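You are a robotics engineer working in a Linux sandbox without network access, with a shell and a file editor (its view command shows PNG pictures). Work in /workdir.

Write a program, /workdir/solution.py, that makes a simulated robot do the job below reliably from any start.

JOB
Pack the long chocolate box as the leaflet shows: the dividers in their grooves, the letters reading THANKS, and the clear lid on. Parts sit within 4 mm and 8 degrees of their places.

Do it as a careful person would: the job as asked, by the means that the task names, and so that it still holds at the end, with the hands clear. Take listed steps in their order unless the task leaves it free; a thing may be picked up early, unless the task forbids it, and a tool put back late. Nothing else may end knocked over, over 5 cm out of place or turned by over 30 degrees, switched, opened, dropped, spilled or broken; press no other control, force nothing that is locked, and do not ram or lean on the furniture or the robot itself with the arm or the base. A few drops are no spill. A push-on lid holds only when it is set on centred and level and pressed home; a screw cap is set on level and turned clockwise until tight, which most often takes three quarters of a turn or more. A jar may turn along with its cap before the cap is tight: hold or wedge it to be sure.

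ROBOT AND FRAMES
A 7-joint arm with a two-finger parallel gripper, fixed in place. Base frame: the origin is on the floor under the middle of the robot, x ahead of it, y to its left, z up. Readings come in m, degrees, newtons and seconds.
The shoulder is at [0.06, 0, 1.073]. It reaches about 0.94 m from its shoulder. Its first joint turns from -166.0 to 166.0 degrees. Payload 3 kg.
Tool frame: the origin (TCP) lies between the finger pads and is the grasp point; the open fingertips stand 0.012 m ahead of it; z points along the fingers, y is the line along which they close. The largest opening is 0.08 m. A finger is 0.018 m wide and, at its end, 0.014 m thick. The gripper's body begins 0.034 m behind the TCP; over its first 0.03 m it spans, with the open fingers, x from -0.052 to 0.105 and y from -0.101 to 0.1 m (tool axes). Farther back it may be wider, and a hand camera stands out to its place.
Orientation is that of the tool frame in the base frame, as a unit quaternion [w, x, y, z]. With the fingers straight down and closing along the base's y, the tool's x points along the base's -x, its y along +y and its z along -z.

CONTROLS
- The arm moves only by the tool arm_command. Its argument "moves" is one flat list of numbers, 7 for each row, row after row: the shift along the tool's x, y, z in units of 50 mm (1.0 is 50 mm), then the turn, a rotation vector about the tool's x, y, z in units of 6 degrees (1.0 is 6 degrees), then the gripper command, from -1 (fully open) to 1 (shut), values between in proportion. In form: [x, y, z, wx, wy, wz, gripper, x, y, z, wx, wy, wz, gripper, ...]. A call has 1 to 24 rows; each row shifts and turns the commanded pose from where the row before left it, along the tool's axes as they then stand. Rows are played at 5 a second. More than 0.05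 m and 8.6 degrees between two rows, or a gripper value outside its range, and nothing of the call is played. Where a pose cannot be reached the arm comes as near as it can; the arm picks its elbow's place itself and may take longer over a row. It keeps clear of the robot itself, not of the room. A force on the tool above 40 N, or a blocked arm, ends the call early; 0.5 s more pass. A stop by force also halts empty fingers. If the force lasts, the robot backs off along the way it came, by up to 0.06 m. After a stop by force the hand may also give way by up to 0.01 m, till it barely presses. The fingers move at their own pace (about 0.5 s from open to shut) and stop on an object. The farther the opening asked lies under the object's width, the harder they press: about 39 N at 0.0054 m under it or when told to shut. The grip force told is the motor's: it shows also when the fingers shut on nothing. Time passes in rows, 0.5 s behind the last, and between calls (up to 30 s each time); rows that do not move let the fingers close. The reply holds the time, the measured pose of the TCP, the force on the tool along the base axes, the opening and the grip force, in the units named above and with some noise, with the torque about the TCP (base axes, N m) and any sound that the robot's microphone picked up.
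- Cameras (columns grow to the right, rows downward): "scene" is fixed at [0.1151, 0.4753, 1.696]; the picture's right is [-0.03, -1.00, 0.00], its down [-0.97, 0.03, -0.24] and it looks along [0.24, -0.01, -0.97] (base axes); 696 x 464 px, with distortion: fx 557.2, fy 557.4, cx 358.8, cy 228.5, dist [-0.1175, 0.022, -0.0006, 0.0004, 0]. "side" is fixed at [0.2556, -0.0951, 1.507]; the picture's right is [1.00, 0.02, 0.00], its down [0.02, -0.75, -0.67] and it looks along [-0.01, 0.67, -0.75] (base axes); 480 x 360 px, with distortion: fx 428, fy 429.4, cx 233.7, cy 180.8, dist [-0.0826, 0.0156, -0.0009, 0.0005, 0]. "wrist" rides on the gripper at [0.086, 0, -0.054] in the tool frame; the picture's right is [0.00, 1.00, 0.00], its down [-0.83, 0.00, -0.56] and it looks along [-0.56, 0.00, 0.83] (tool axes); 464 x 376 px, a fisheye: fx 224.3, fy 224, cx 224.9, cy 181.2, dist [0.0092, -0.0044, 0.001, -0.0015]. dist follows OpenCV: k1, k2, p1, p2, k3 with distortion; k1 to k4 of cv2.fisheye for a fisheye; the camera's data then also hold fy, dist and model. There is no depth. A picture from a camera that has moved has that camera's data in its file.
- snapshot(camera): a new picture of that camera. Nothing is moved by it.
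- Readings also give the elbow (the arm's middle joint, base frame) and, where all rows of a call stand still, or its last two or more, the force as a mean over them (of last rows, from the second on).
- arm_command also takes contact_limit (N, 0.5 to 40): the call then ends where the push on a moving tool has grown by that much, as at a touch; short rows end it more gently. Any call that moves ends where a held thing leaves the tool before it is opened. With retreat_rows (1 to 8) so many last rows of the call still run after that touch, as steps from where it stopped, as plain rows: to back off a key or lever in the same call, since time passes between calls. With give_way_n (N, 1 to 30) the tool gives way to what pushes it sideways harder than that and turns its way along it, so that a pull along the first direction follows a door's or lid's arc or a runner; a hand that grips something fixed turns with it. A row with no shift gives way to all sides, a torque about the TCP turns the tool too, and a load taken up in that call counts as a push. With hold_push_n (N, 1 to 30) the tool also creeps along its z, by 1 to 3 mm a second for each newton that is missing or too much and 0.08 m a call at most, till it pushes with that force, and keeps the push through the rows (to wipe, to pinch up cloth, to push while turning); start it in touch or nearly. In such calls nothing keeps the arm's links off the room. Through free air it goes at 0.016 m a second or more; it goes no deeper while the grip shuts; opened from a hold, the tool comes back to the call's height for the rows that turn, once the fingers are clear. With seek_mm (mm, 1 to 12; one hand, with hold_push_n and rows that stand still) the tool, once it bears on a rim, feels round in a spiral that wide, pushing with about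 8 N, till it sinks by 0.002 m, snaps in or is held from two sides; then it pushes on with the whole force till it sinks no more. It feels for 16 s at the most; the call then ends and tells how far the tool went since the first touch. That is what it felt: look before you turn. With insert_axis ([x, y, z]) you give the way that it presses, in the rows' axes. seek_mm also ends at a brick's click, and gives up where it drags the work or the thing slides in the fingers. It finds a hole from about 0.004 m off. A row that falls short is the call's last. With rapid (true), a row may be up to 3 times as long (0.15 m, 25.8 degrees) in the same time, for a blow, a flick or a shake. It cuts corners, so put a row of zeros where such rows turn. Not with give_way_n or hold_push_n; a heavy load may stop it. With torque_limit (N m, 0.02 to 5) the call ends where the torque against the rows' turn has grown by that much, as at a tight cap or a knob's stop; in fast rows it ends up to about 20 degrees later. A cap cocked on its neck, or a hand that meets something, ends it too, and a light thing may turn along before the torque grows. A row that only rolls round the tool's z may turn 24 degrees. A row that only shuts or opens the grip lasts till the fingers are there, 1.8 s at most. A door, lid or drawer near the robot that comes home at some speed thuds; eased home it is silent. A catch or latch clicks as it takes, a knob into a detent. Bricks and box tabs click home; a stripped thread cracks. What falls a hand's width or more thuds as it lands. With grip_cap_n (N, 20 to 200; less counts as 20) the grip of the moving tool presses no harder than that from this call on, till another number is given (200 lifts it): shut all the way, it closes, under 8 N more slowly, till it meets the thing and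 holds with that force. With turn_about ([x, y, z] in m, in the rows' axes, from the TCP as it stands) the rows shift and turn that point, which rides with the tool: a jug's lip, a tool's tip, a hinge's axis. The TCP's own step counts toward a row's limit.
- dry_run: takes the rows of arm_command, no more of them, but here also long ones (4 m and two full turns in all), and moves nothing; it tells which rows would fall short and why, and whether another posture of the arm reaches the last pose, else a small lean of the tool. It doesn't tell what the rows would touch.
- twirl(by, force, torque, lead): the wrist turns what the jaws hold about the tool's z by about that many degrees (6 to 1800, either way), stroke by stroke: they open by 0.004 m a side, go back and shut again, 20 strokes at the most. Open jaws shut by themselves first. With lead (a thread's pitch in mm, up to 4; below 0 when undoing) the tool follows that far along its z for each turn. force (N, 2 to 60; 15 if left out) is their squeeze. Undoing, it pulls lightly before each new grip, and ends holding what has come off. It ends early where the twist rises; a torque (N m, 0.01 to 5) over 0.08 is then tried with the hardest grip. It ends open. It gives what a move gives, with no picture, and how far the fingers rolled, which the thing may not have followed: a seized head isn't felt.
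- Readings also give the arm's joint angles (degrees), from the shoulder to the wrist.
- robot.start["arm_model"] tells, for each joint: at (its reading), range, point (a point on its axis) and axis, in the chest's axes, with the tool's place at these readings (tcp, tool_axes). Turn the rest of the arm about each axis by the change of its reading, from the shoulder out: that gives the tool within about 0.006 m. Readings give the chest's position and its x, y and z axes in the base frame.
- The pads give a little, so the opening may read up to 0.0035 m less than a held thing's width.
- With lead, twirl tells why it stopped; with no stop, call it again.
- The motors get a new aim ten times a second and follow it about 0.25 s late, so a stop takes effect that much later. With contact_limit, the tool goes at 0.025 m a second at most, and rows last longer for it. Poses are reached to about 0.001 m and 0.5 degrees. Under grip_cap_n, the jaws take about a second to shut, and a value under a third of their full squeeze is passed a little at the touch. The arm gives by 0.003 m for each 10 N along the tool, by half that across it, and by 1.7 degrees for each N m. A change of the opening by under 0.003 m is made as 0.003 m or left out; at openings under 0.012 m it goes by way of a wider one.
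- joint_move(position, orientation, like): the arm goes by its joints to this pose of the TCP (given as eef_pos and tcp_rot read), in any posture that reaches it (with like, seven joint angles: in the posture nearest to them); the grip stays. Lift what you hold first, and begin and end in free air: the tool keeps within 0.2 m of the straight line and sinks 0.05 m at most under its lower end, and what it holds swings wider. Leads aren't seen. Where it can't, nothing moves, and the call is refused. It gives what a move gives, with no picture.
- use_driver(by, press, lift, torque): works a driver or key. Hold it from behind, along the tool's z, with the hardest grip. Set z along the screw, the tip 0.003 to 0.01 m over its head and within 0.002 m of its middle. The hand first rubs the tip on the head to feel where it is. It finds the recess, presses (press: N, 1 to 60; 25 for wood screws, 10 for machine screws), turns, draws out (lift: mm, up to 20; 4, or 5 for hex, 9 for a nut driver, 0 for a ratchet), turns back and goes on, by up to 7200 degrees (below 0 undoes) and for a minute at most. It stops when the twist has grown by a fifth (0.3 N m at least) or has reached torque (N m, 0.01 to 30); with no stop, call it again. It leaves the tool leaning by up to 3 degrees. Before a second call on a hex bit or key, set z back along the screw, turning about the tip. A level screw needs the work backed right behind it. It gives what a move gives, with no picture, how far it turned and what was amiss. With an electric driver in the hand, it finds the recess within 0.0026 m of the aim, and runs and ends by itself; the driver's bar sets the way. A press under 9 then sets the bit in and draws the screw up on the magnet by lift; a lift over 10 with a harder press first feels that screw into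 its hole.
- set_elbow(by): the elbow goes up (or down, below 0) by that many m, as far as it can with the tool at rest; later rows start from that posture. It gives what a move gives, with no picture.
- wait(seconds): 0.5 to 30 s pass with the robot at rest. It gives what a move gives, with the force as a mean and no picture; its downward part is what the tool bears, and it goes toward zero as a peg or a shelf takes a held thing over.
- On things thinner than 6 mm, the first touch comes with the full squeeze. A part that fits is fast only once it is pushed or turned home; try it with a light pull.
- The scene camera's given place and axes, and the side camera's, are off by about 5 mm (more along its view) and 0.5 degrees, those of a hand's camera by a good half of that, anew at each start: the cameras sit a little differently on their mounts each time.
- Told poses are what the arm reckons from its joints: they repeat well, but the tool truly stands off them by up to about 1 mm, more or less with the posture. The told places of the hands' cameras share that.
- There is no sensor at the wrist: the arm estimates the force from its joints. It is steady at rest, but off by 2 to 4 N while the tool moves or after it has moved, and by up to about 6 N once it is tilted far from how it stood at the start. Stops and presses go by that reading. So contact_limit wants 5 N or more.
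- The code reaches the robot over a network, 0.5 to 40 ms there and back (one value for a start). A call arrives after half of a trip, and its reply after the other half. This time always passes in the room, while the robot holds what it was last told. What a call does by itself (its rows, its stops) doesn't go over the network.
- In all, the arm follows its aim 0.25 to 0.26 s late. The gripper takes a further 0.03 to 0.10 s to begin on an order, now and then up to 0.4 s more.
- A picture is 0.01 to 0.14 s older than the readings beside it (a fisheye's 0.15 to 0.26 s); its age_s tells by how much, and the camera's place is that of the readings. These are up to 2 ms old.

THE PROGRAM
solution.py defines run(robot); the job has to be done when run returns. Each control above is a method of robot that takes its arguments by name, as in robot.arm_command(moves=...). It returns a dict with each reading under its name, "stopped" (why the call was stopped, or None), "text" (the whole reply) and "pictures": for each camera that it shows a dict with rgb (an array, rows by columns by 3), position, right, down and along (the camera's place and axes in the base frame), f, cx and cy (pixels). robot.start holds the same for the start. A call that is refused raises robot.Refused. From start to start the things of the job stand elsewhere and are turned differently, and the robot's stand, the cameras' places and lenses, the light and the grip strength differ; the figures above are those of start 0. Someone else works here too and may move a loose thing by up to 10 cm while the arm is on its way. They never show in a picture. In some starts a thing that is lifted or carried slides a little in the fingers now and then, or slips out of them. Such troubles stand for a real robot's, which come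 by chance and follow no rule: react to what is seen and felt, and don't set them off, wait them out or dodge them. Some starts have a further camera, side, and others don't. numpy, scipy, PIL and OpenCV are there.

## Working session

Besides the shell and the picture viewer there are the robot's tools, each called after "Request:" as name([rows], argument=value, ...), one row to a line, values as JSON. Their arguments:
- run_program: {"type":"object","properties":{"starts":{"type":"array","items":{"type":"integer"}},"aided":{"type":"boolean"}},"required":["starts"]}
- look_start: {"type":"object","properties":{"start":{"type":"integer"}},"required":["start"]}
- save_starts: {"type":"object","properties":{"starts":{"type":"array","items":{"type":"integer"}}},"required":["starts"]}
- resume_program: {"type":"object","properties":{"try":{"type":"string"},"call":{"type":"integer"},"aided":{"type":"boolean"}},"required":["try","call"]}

Start 0 reads:
time_s: 0.0
eef_pos: [0.0258, 0.4103, 1.0411]
tcp_rot: [0.0, 0.0, 1.0, 0.0]
force: [0.0, 0.0, 0.0]
moment: [0.0, 0.0, 0.0]
grip_width: 0.08
gripper_force: 0.0
joint angles: [65.4, -24.4, 28.2, 145.7, 13.5, 56.9, 84.0]
elbow: [-0.0019, -0.042, 1.3909]
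chest position: [0.0, 0.0002, 1.073]
chest axes: [[1.0, 0.0, 0.0], [0.0, 1.0, 0.0], [0.0, 0.0, 1.0]]
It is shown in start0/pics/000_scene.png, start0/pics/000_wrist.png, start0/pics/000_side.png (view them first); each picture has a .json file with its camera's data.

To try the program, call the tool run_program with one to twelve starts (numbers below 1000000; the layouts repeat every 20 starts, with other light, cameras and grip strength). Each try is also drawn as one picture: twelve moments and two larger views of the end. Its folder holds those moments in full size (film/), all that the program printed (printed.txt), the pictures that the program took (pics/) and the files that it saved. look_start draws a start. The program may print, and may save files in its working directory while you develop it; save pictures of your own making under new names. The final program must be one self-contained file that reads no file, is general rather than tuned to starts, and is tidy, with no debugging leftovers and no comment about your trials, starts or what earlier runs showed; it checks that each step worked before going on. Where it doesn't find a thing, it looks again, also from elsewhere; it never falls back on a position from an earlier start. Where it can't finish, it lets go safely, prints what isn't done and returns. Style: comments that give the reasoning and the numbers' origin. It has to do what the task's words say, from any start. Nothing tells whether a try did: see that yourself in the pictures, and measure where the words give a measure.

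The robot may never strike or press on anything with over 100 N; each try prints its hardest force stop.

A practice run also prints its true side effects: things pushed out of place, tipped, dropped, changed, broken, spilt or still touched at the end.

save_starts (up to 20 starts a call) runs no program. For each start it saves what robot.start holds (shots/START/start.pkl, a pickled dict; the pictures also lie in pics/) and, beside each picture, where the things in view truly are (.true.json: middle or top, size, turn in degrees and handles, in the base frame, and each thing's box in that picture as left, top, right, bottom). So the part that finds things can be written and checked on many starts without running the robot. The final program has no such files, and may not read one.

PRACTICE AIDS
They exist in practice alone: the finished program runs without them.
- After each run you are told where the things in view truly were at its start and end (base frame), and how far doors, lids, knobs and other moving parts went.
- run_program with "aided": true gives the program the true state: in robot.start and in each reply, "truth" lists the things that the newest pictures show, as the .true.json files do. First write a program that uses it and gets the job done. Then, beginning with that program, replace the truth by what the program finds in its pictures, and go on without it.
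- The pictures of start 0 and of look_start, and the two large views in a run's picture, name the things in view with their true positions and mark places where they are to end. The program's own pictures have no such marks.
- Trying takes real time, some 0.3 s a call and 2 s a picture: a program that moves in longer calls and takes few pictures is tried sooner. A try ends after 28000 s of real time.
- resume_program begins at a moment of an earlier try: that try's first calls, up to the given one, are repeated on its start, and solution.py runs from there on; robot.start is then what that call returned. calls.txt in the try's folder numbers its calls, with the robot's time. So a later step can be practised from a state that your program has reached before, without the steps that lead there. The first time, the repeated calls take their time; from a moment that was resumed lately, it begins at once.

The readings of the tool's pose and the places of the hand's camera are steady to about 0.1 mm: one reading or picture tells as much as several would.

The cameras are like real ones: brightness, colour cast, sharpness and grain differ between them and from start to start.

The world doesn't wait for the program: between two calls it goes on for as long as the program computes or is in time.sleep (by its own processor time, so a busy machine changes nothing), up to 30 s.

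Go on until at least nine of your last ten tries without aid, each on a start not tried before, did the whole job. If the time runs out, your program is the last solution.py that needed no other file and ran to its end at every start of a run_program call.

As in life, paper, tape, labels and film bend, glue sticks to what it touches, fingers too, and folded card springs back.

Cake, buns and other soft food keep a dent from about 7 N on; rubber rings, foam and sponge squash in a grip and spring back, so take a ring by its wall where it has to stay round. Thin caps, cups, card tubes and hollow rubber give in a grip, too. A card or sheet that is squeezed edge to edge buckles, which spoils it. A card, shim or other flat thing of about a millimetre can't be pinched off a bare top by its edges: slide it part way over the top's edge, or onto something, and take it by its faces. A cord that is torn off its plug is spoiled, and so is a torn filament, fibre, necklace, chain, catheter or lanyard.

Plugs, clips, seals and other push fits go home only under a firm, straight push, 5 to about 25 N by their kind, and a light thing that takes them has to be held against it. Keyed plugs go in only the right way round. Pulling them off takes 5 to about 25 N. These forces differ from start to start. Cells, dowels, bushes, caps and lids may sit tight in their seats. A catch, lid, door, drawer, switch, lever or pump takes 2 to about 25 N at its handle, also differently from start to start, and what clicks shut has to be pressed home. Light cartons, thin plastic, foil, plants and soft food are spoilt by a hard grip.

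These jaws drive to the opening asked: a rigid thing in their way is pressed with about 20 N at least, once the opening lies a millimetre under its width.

```bash
cd /workdir; ls -laR . | head -50; cat start0/pics/*.json; nproc; python3 -V
```

```text
.:
total 16
drwxr-xr-x  4 agent agent 4096 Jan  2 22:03 .
drwxr-xr-x 22 root  root  4096 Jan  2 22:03 ..
drwxr-xr-x  2 agent agent 4096 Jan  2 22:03 pics
drwxr-xr-x  3 agent agent 4096 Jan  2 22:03 start0

./pics:
total 8
drwxr-xr-x 2 agent agent 4096 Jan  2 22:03 .
drwxr-xr-x 4 agent agent 4096 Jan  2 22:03 ..

./start0:
total 12
drwxr-xr-x 3 agent agent 4096 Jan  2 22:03 .
drwxr-xr-x 4 agent agent 4096 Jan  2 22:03 ..
drwxr-xr-x 2 agent agent 4096 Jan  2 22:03 pics

./start0/pics:
total 1032
drwxr-xr-x 2 agent agent   4096 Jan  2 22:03 .
drwxr-xr-x 3 agent agent   4096 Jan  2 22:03 ..
-rw-r--r-- 1 agent agent    275 Jan  1  1970 000_scene.json
-rw-r--r-- 1 agent agent 507438 Jan  1  1970 000_scene.png
-rw-r--r-- 1 agent agent    276 Jan  1  1970 000_side.json
-rw-r--r-- 1 agent agent 264814 Jan  1  1970 000_side.png
-rw-r--r-- 1 agent agent    272 Jan  1  1970 000_wrist.json
-rw-r--r-- 1 agent agent 259334 Jan  1  1970 000_wrist.png
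{"position": [0.1151, 0.4753, 1.696], "right": [-0.026, -0.9997, 0.0], "down": [-0.9713, 0.0253, -0.2367], "along": [0.2366, -0.0062, -0.9716], "f": 557.2, "cx": 358.8, "cy": 228.5, "fy": 557.4, "dist": [-0.1175, 0.022, -0.0006, 0.0004, 0], "model": "radial", "age_s": 0.122}{"position": [0.2556, -0.0951, 1.507], "right": [0.9998, 0.0217, 0.0], "down": [0.0162, -0.7457, -0.6661], "along": [-0.0145, 0.6659, -0.7459], "f": 428.0, "cx": 233.7, "cy": 180.8, "fy": 429.4, "dist": [-0.0826, 0.0156, -0.0009, 0.0005, 0], "model": "radial", "age_s": 0.117}{"position": [-0.0599, 0.4099, 1.094], "right": [0.0016, 1.0, -0.0011], "down": [0.8268, -0.0007, 0.5625], "along": [0.5625, -0.0018, -0.8268], "f": 224.3, "cx": 224.9, "cy": 181.2, "fy": 224.0, "dist": [0.0092, -0.0044, 0.001, -0.0015], "model": "fisheye", "age_s": 0.21}2
Python 3.13.15
```

View /workdir/start0/pics/000_scene.png

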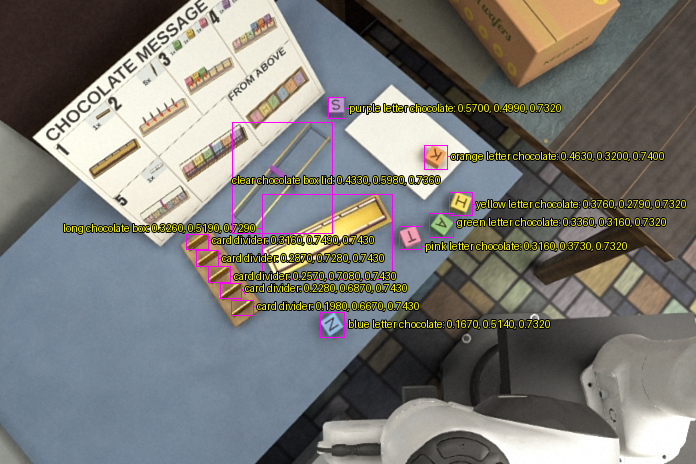

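View /workdir/start0/pics/000_wrist.png

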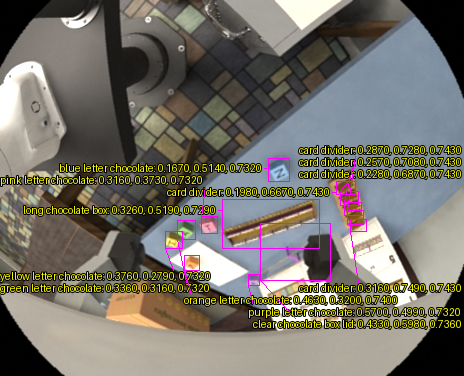

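View /workdir/start0/pics/000_side.png

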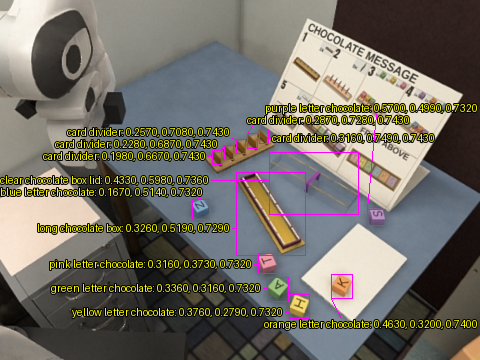

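Request:
save_starts(starts=[0,1,2,3,4,5,6,7,8,9,10,11,12,13,14,15,16,17,18,19])

```text
shots/0: start.pkl, pics/000_scene.true.json, pics/000_wrist.true.json, pics/000_side.true.json
shots/1: start.pkl, pics/000_scene.true.json, pics/000_wrist.true.json, pics/000_side.true.json
shots/2: start.pkl, pics/000_scene.true.json, pics/000_wrist.true.json, pics/000_side.true.json
shots/3: start.pkl, pics/000_scene.true.json, pics/000_wrist.true.json, pics/000_side.true.json
shots/4: start.pkl, pics/000_scene.true.json, pics/000_wrist.true.json, pics/000_side.true.json
shots/5: start.pkl, pics/000_scene.true.json, pics/000_wrist.true.json, pics/000_side.true.json
shots/6: start.pkl, pics/000_scene.true.json, pics/000_wrist.true.json, pics/000_side.true.json
shots/7: start.pkl, pics/000_scene.true.json, pics/000_wrist.true.json, pics/000_side.true.json
shots/8: start.pkl, pics/000_scene.true.json, pics/000_wrist.true.json, pics/000_side.true.json
shots/9: start.pkl, pics/000_scene.true.json, pics/000_wrist.true.json, pics/000_side.true.json
shots/10: start.pkl, pics/000_scene.true.json, pics/000_wrist.true.json, pics/000_side.true.json
shots/11: start.pkl, pics/000_scene.true.json, pics/000_wrist.true.json, pics/000_side.true.json
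shots/12: start.pkl, pics/000_scene.true.json, pics/000_wrist.true.json, pics/000_side.true.json
shots/13: start.pkl, pics/000_scene.true.json, pics/000_wrist.true.json, pics/000_side.true.json
shots/14: start.pkl, pics/000_scene.true.json, pics/000_wrist.true.json, pics/000_side.true.json
shots/15: start.pkl, pics/000_scene.true.json, pics/000_wrist.true.json, pics/000_side.true.json
shots/16: start.pkl, pics/000_scene.true.json, pics/000_wrist.true.json, pics/000_side.true.json
shots/17: start.pkl, pics/000_scene.true.json, pics/000_wrist.true.json, pics/000_side.true.json
shots/18: start.pkl, pics/000_scene.true.json, pics/000_wrist.true.json, pics/000_side.true.json
shots/19: start.pkl, pics/000_scene.true.json, pics/000_wrist.true.json, pics/000_side.true.json
```

```bash
cd /workdir; ls -R shots | head -40; cat shots/0/pics/*scene.true.json; python3 -c "
import pickle
s=pickle.load(open('shots/0/start.pkl','rb'))
for k,v in s.items():
    if k!='pictures': print(k,v)
for k,v in s['pictures'].items(): print(k,{a:(b if a!='rgb' else b.shape) for a,b in v.items()})
"; pip list 2>/dev/null
```

```text
shots:
0
1
10
11
12
13
14
15
16
17
18
19
2
3
4
5
6
7
8
9

shots/0:
pics
start.pkl

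shots/0/pics:
000_scene.json
000_scene.png
000_scene.true.json
000_side.json
000_side.png
000_side.true.json
000_wrist.json
000_wrist.png
000_wrist.true.json

shots/1:
pics
start.pkl
{"time_s": 0.0, "things": [{"name": "long chocolate box", "centre": [0.326, 0.519, 0.729], "size": [0.231, 0.059, 0.018], "yaw": -64.0, "tilt": 0, "foot_top_z": [0.72, 0.738], "box": [262, 194, 392, 279]}, {"name": "card divider", "centre": [0.198, 0.667, 0.743], "size": [0.038, 0.002, 0.026], "yaw": -55.0, "tilt": 0, "foot_top_z": [0.73, 0.756], "box": [231, 300, 253, 315]}, {"name": "card divider", "centre": [0.228, 0.687, 0.743], "size": [0.038, 0.002, 0.026], "yaw": -55.0, "tilt": 0, "foot_top_z": [0.73, 0.756], "box": [220, 283, 241, 298]}, {"name": "card divider", "centre": [0.257, 0.708, 0.743], "size": [0.038, 0.002, 0.026], "yaw": -55.0, "tilt": 0, "foot_top_z": [0.73, 0.756], "box": [208, 266, 230, 282]}, {"name": "card divider", "centre": [0.287, 0.728, 0.743], "size": [0.038, 0.002, 0.026], "yaw": -55.0, "tilt": 0, "foot_top_z": [0.73, 0.756], "box": [196, 250, 218, 266]}, {"name": "card divider", "centre": [0.316, 0.749, 0.743], "size": [0.038, 0.002, 0.026], "yaw": -55.0, "tilt": 0, "foot_top_z": [0.73, 0.756], "box": [186, 234, 208, 249]}, {"name": "pink letter chocolate", "centre": [0.316, 0.373, 0.732], "size": [0.03, 0.03, 0.025], "yaw": 110.0, "tilt": 0, "foot_top_z": [0.72, 0.745], "box": [399, 226, 421, 249]}, {"name": "yellow letter chocolate", "centre": [0.376, 0.279, 0.732], "size": [0.03, 0.03, 0.025], "yaw": 66.0, "tilt": 0, "foot_top_z": [0.72, 0.745], "box": [449, 192, 472, 215]}, {"name": "green letter chocolate", "centre": [0.336, 0.316, 0.732], "size": [0.03, 0.03, 0.025], "yaw": 141.0, "tilt": 0, "foot_top_z": [0.72, 0.745], "box": [429, 213, 453, 237]}, {"name":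 "blue letter chocolate", "centre": [0.167, 0.514, 0.732], "size": [0.03, 0.03, 0.025], "yaw": 32.0, "tilt": 0, "foot_top_z": [0.72, 0.745], "box": [320, 312, 344, 337]}, {"name": "orange letter chocolate", "centre": [0.463, 0.32, 0.74], "size": [0.03, 0.03, 0.025], "yaw": 57.0, "tilt": 0, "foot_top_z": [0.728, 0.753], "box": [424, 145, 447, 169]}, {"name": "purple letter chocolate", "centre": [0.57, 0.499, 0.732], "size": [0.03, 0.03, 0.025], "yaw": -90.0, "tilt": 0, "foot_top_z": [0.72, 0.745], "box": [328, 97, 345, 118]}, {"name": "clear chocolate box lid", "centre": [0.433, 0.598, 0.736], "size": [0.222, 0.05, 0.032], "yaw": -39.0, "tilt": 0, "foot_top_z": [0.72, 0.752], "box": [232, 122, 332, 233]}]}stopped None
text time_s: 0.0
eef_pos: [0.0258, 0.4103, 1.0411]
tcp_rot: [0.0, 0.0, 1.0, 0.0]
force: [0.0, 0.0, 0.0]
moment: [0.0, 0.0, 0.0]
grip_width: 0.08
gripper_force: 0.0
joint angles: [65.4, -24.4, 28.2, 145.7, 13.5, 56.9, 84.0]
elbow: [-0.0019, -0.042, 1.3909]
chest position: [0.0, 0.0002, 1.073]
chest axes: [[1.0, 0.0, 0.0], [0.0, 1.0, 0.0], [0.0, 0.0, 1.0]]
time_s 0.0
eef_pos [0.0258, 0.4103, 1.0411]
tcp_rot [0.0, 0.0, 1.0, 0.0]
force [0.0, 0.0, 0.0]
moment [0.0, 0.0, 0.0]
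grip_width 0.08
gripper_force 0.0
joint angles [65.4, -24.4, 28.2, 145.7, 13.5, 56.9, 84.0]
elbow [-0.0019, -0.042, 1.3909]
chest position [0.0, 0.0002, 1.073]
chest axes [[1.0, 0.0, 0.0], [0.0, 1.0, 0.0], [0.0, 0.0, 1.0]]
arm_model {'at': [65.44, -24.43, 28.21, 145.67, 13.51, 56.92, 84.01], 'range': [[-164.0, 164.0], [-99.0, 99.0], [-164.0, 164.0], [6.0, 174.0], [-164.0, 164.0], [-33.0, 179.0], [-209.0, 119.0]], 'point': [[0.06, 0.0, 0.0], [0.06, 0.0, 0.0], [0.0057, -0.1189, 0.2877], [-0.0023, -0.0425, 0.3178], [0.0168, 0.323, 0.1752], [0.0168, 0.323, 0.1752], [0.026, 0.4104, 0.0681]], 'axis': [[0.0, 0.0, 1.0], [-0.9096, 0.4156, 0.0], [-0.1719, -0.3762, 0.9104], [-0.9804, -0.0252, -0.1955], [0.0876, 0.833, -0.5463], [-0.9945, 0.1046, 0.0001], [-0.0002, -0.0006, -1.0]], 'slides': [False, False, False, False, False, False, False], 'tcp': [0.0259, 0.4104, -0.0319], 'tool_axes': [[-1.0, 0.0002, 0.0002], [0.0002, 1.0, -0.0006], [-0.0002, -0.0006, -1.0]]}
scene {'position': array([0.1151, 0.4753, 1.696 ]), 'right': array([-0.026 , -0.9997,  0.    ]), 'down': array([-0.9713,  0.0253, -0.2367]), 'along': array([ 0.2366, -0.0062, -0.9716]), 'f': 557.2, 'cx': 358.8, 'cy': 228.5, 'fy': 557.4, 'dist': array([-0.1175,  0.022 , -0.0006,  0.0004,  0.    ]), 'model': 'radial', 'age_s': 0.122, 'rgb': (464, 696, 3)}
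wrist {'position': array([-0.0599,  0.4099,  1.094 ]), 'right': array([ 0.0016,  1.    , -0.0011]), 'down': array([ 8.268e-01, -7.000e-04,  5.625e-01]), 'along': array([ 0.5625, -0.0018, -0.8268]), 'f': 224.3, 'cx': 224.9, 'cy': 181.2, 'fy': 224.0, 'dist': array([ 0.0092, -0.0044,  0.001 , -0.0015]), 'model': 'fisheye', 'age_s': 0.21, 'rgb': (376, 464, 3)}
side {'position': array([ 0.2556, -0.0951,  1.507 ]), 'right': array([0.9998, 0.0217, 0.    ]), 'down': array([ 0.0162, -0.7457, -0.6661]), 'along': array([-0.0145,  0.6659, -0.7459]), 'f': 428.0, 'cx': 233.7, 'cy': 180.8, 'fy': 429.4, 'dist': array([-0.0826,  0.0156, -0.0009,  0.0005,  0.    ]), 'model': 'radial', 'age_s': 0.117, 'rgb': (360, 480, 3)}
```

```bash
cd /workdir; mkdir -p v; cat > lib_dev.py <<'E'
import pickle, json, numpy as np, cv2
def load(n): return pickle.load(open(f'/workdir/shots/{n}/start.pkl','rb'))
def truth(n,c='scene'): return json.load(open(f'/workdir/shots/{n}/pics/000_{c}.true.json'))['things']
def save(name,im): cv2.imwrite('/workdir/v/'+name,cv2.cvtColor(np.ascontiguousarray(im).astype(np.uint8),cv2.COLOR_RGB2BGR))
def up(im,k): return cv2.resize(im,None,fx=k,fy=k,interpolation=cv2.INTER_CUBIC)
E
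python3 -c "
from lib_dev import *
s=load(0)
save('a.png',up(s['pictures']['scene']['rgb'][0:350,20:500],3.3))
for j in range(0,20,4):
    ims=[load(i)['pictures']['scene']['rgb'] for i in range(j,j+4)]
    print([i.shape for i in ims])
    ims=[cv2.resize(i,(870,580)) for i in ims]
    save(f'm{j}.png',np.vstack([np.hstack(ims[:2]),np.hstack(ims[2:])]))
for i in range(20):
    s=load(i); print(i,s['eef_pos'],s['tcp_rot'],s['chest position'],list(s['pictures']),s['pictures']['scene']['position'],s['pictures']['scene']['f'],s['pictures']['wrist']['f'])
"
```

```text
[(464, 696, 3), (464, 696, 3), (464, 696, 3), (464, 696, 3)]
[(464, 696, 3), (464, 696, 3), (464, 696, 3), (464, 696, 3)]
[(464, 696, 3), (464, 696, 3), (464, 696, 3), (464, 696, 3)]
[(464, 696, 3), (464, 696, 3), (464, 696, 3), (464, 696, 3)]
[(464, 696, 3), (464, 696, 3), (464, 696, 3), (464, 696, 3)]
0 [0.0258, 0.4103, 1.0411] [0.0, 0.0, 1.0, 0.0] [0.0, 0.0002, 1.073] ['scene', 'wrist', 'side'] [0.1151 0.4753 1.696 ] 557.2 224.3
1 [0.1933, 0.432, 0.9729] [0.0, 0.0, 1.0, 0.0] [-0.0001, 0.0002, 1.0729] ['scene', 'wrist', 'side'] [0.147  0.2077 2.0451] 573.7 224.3
2 [0.4063, 0.2652, 0.9604] [0.0, 0.0, 1.0, 0.0] [0.0, 0.0001, 1.0729] ['scene', 'wrist', 'side'] [-0.0935  0.3585  1.6777] 545.3 224.3
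3 [0.4753, 0.0966, 1.017] [0.0, 0.0, 1.0, 0.0] [-0.0001, 0.0001, 1.0729] ['scene', 'wrist', 'side'] [ 0.2037 -0.0564  2.04  ] 573.7 224.3
4 [0.281, 0.3341, 0.9761] [0.0, 0.0, 1.0, 0.0] [0.0002, -0.0001, 1.0729] ['scene', 'wrist', 'side'] [0.214  0.1564 1.6693] 503.0 224.3
5 [0.2324, -0.4464, 0.9925] [0.0, 0.001, 1.0, 0.0] [0.0, -0.0, 1.0731] ['scene', 'wrist', 'side'] [0.3535 0.0448 1.6904] 463.6 224.3
6 [0.2147, 0.4105, 0.9985] [0.0, 0.0, 1.0, 0.001] [-0.0001, -0.0, 1.0729] ['scene', 'wrist', 'side'] [0.2636 0.2346 1.763 ] 459.1 224.3
7 [0.2562, 0.4278, 1.0473] [0.001, -0.001, 1.0, 0.0] [0.0001, 0.0001, 1.0732] ['scene', 'wrist', 'side'] [0.4779 0.6873 1.6484] 507.7 224.3
8 [0.3837, 0.3472, 0.9983] [0.0, 0.0, 1.0, 0.0] [0.0001, -0.0001, 1.073] ['scene', 'wrist', 'side'] [0.5038 0.1404 1.7094] 483.1 224.3
9 [0.1805, 0.3811, 0.9958] [0.0, 0.0, 1.0, 0.0] [-0.0001, 0.0, 1.0731] ['scene', 'wrist', 'side'] [0.3519 0.6473 1.7852] 573.7 224.3
10 [0.0367, 0.4589, 1.0392] [0.0, 0.0, 1.0, 0.0] [-0.0002, -0.0001, 1.0732] ['scene', 'wrist', 'side'] [0.2098 0.3728 1.7006] 468.4 224.3
11 [0.179, 0.4228, 0.9734] [0.0, 0.0, 1.0, 0.0] [0.0001, 0.0001, 1.073] ['scene', 'wrist', 'side'] [0.4349 0.6471 1.6959] 549.0 224.3
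12 [0.0826, 0.4385, 1.0583] [0.0, -0.001, 1.0, -0.001] [0.0, 0.0, 1.0729] ['scene', 'wrist', 'side'] [0.109  0.4089 1.7962] 522.3 224.3
13 [0.4193, 0.2432, 0.9607] [0.0, 0.0, 1.0, 0.0] [0.0, 0.0001, 1.0729] ['scene', 'wrist', 'side'] [0.2527 0.5419 1.7848] 563.6 224.3
14 [0.0963, 0.5118, 1.0075] [-0.001, -0.001, 1.0, 0.001] [-0.0002, 0.0001, 1.073] ['scene', 'wrist', 'side'] [0.2964 0.05   2.011 ] 573.7 224.3
15 [0.4548, 0.1689, 0.9931] [0.0, 0.0, 1.0, 0.0] [0.0001, 0.0001, 1.0729] ['scene', 'wrist', 'side'] [0.0398 0.334  1.7003] 482.8 224.3
16 [0.4264, -0.2319, 0.9987] [0.001, 0.001, 1.0, 0.0] [-0.0, -0.0001, 1.073] ['scene', 'wrist', 'side'] [ 0.417  -0.3016  1.738 ] 462.8 224.3
17 [-0.0172, 0.4155, 0.9841] [0.0, -0.001, 1.0, 0.0] [-0.0, 0.0, 1.0732] ['scene', 'wrist', 'side'] [0.3988 0.3954 1.7422] 508.8 224.3
18 [0.3878, 0.2964, 0.9786] [0.0, 0.0, 1.0, 0.0] [-0.0001, 0.0002, 1.0731] ['scene', 'wrist', 'side'] [0.3288 0.5027 2.1308] 573.7 224.3
19 [0.1974, 0.3836, 1.0407] [0.0, 0.002, 1.0, 0.0] [-0.0, 0.0001, 1.073] ['scene', 'wrist', 'side'] [0.2789 0.3278 1.7001] 505.6 224.3
```

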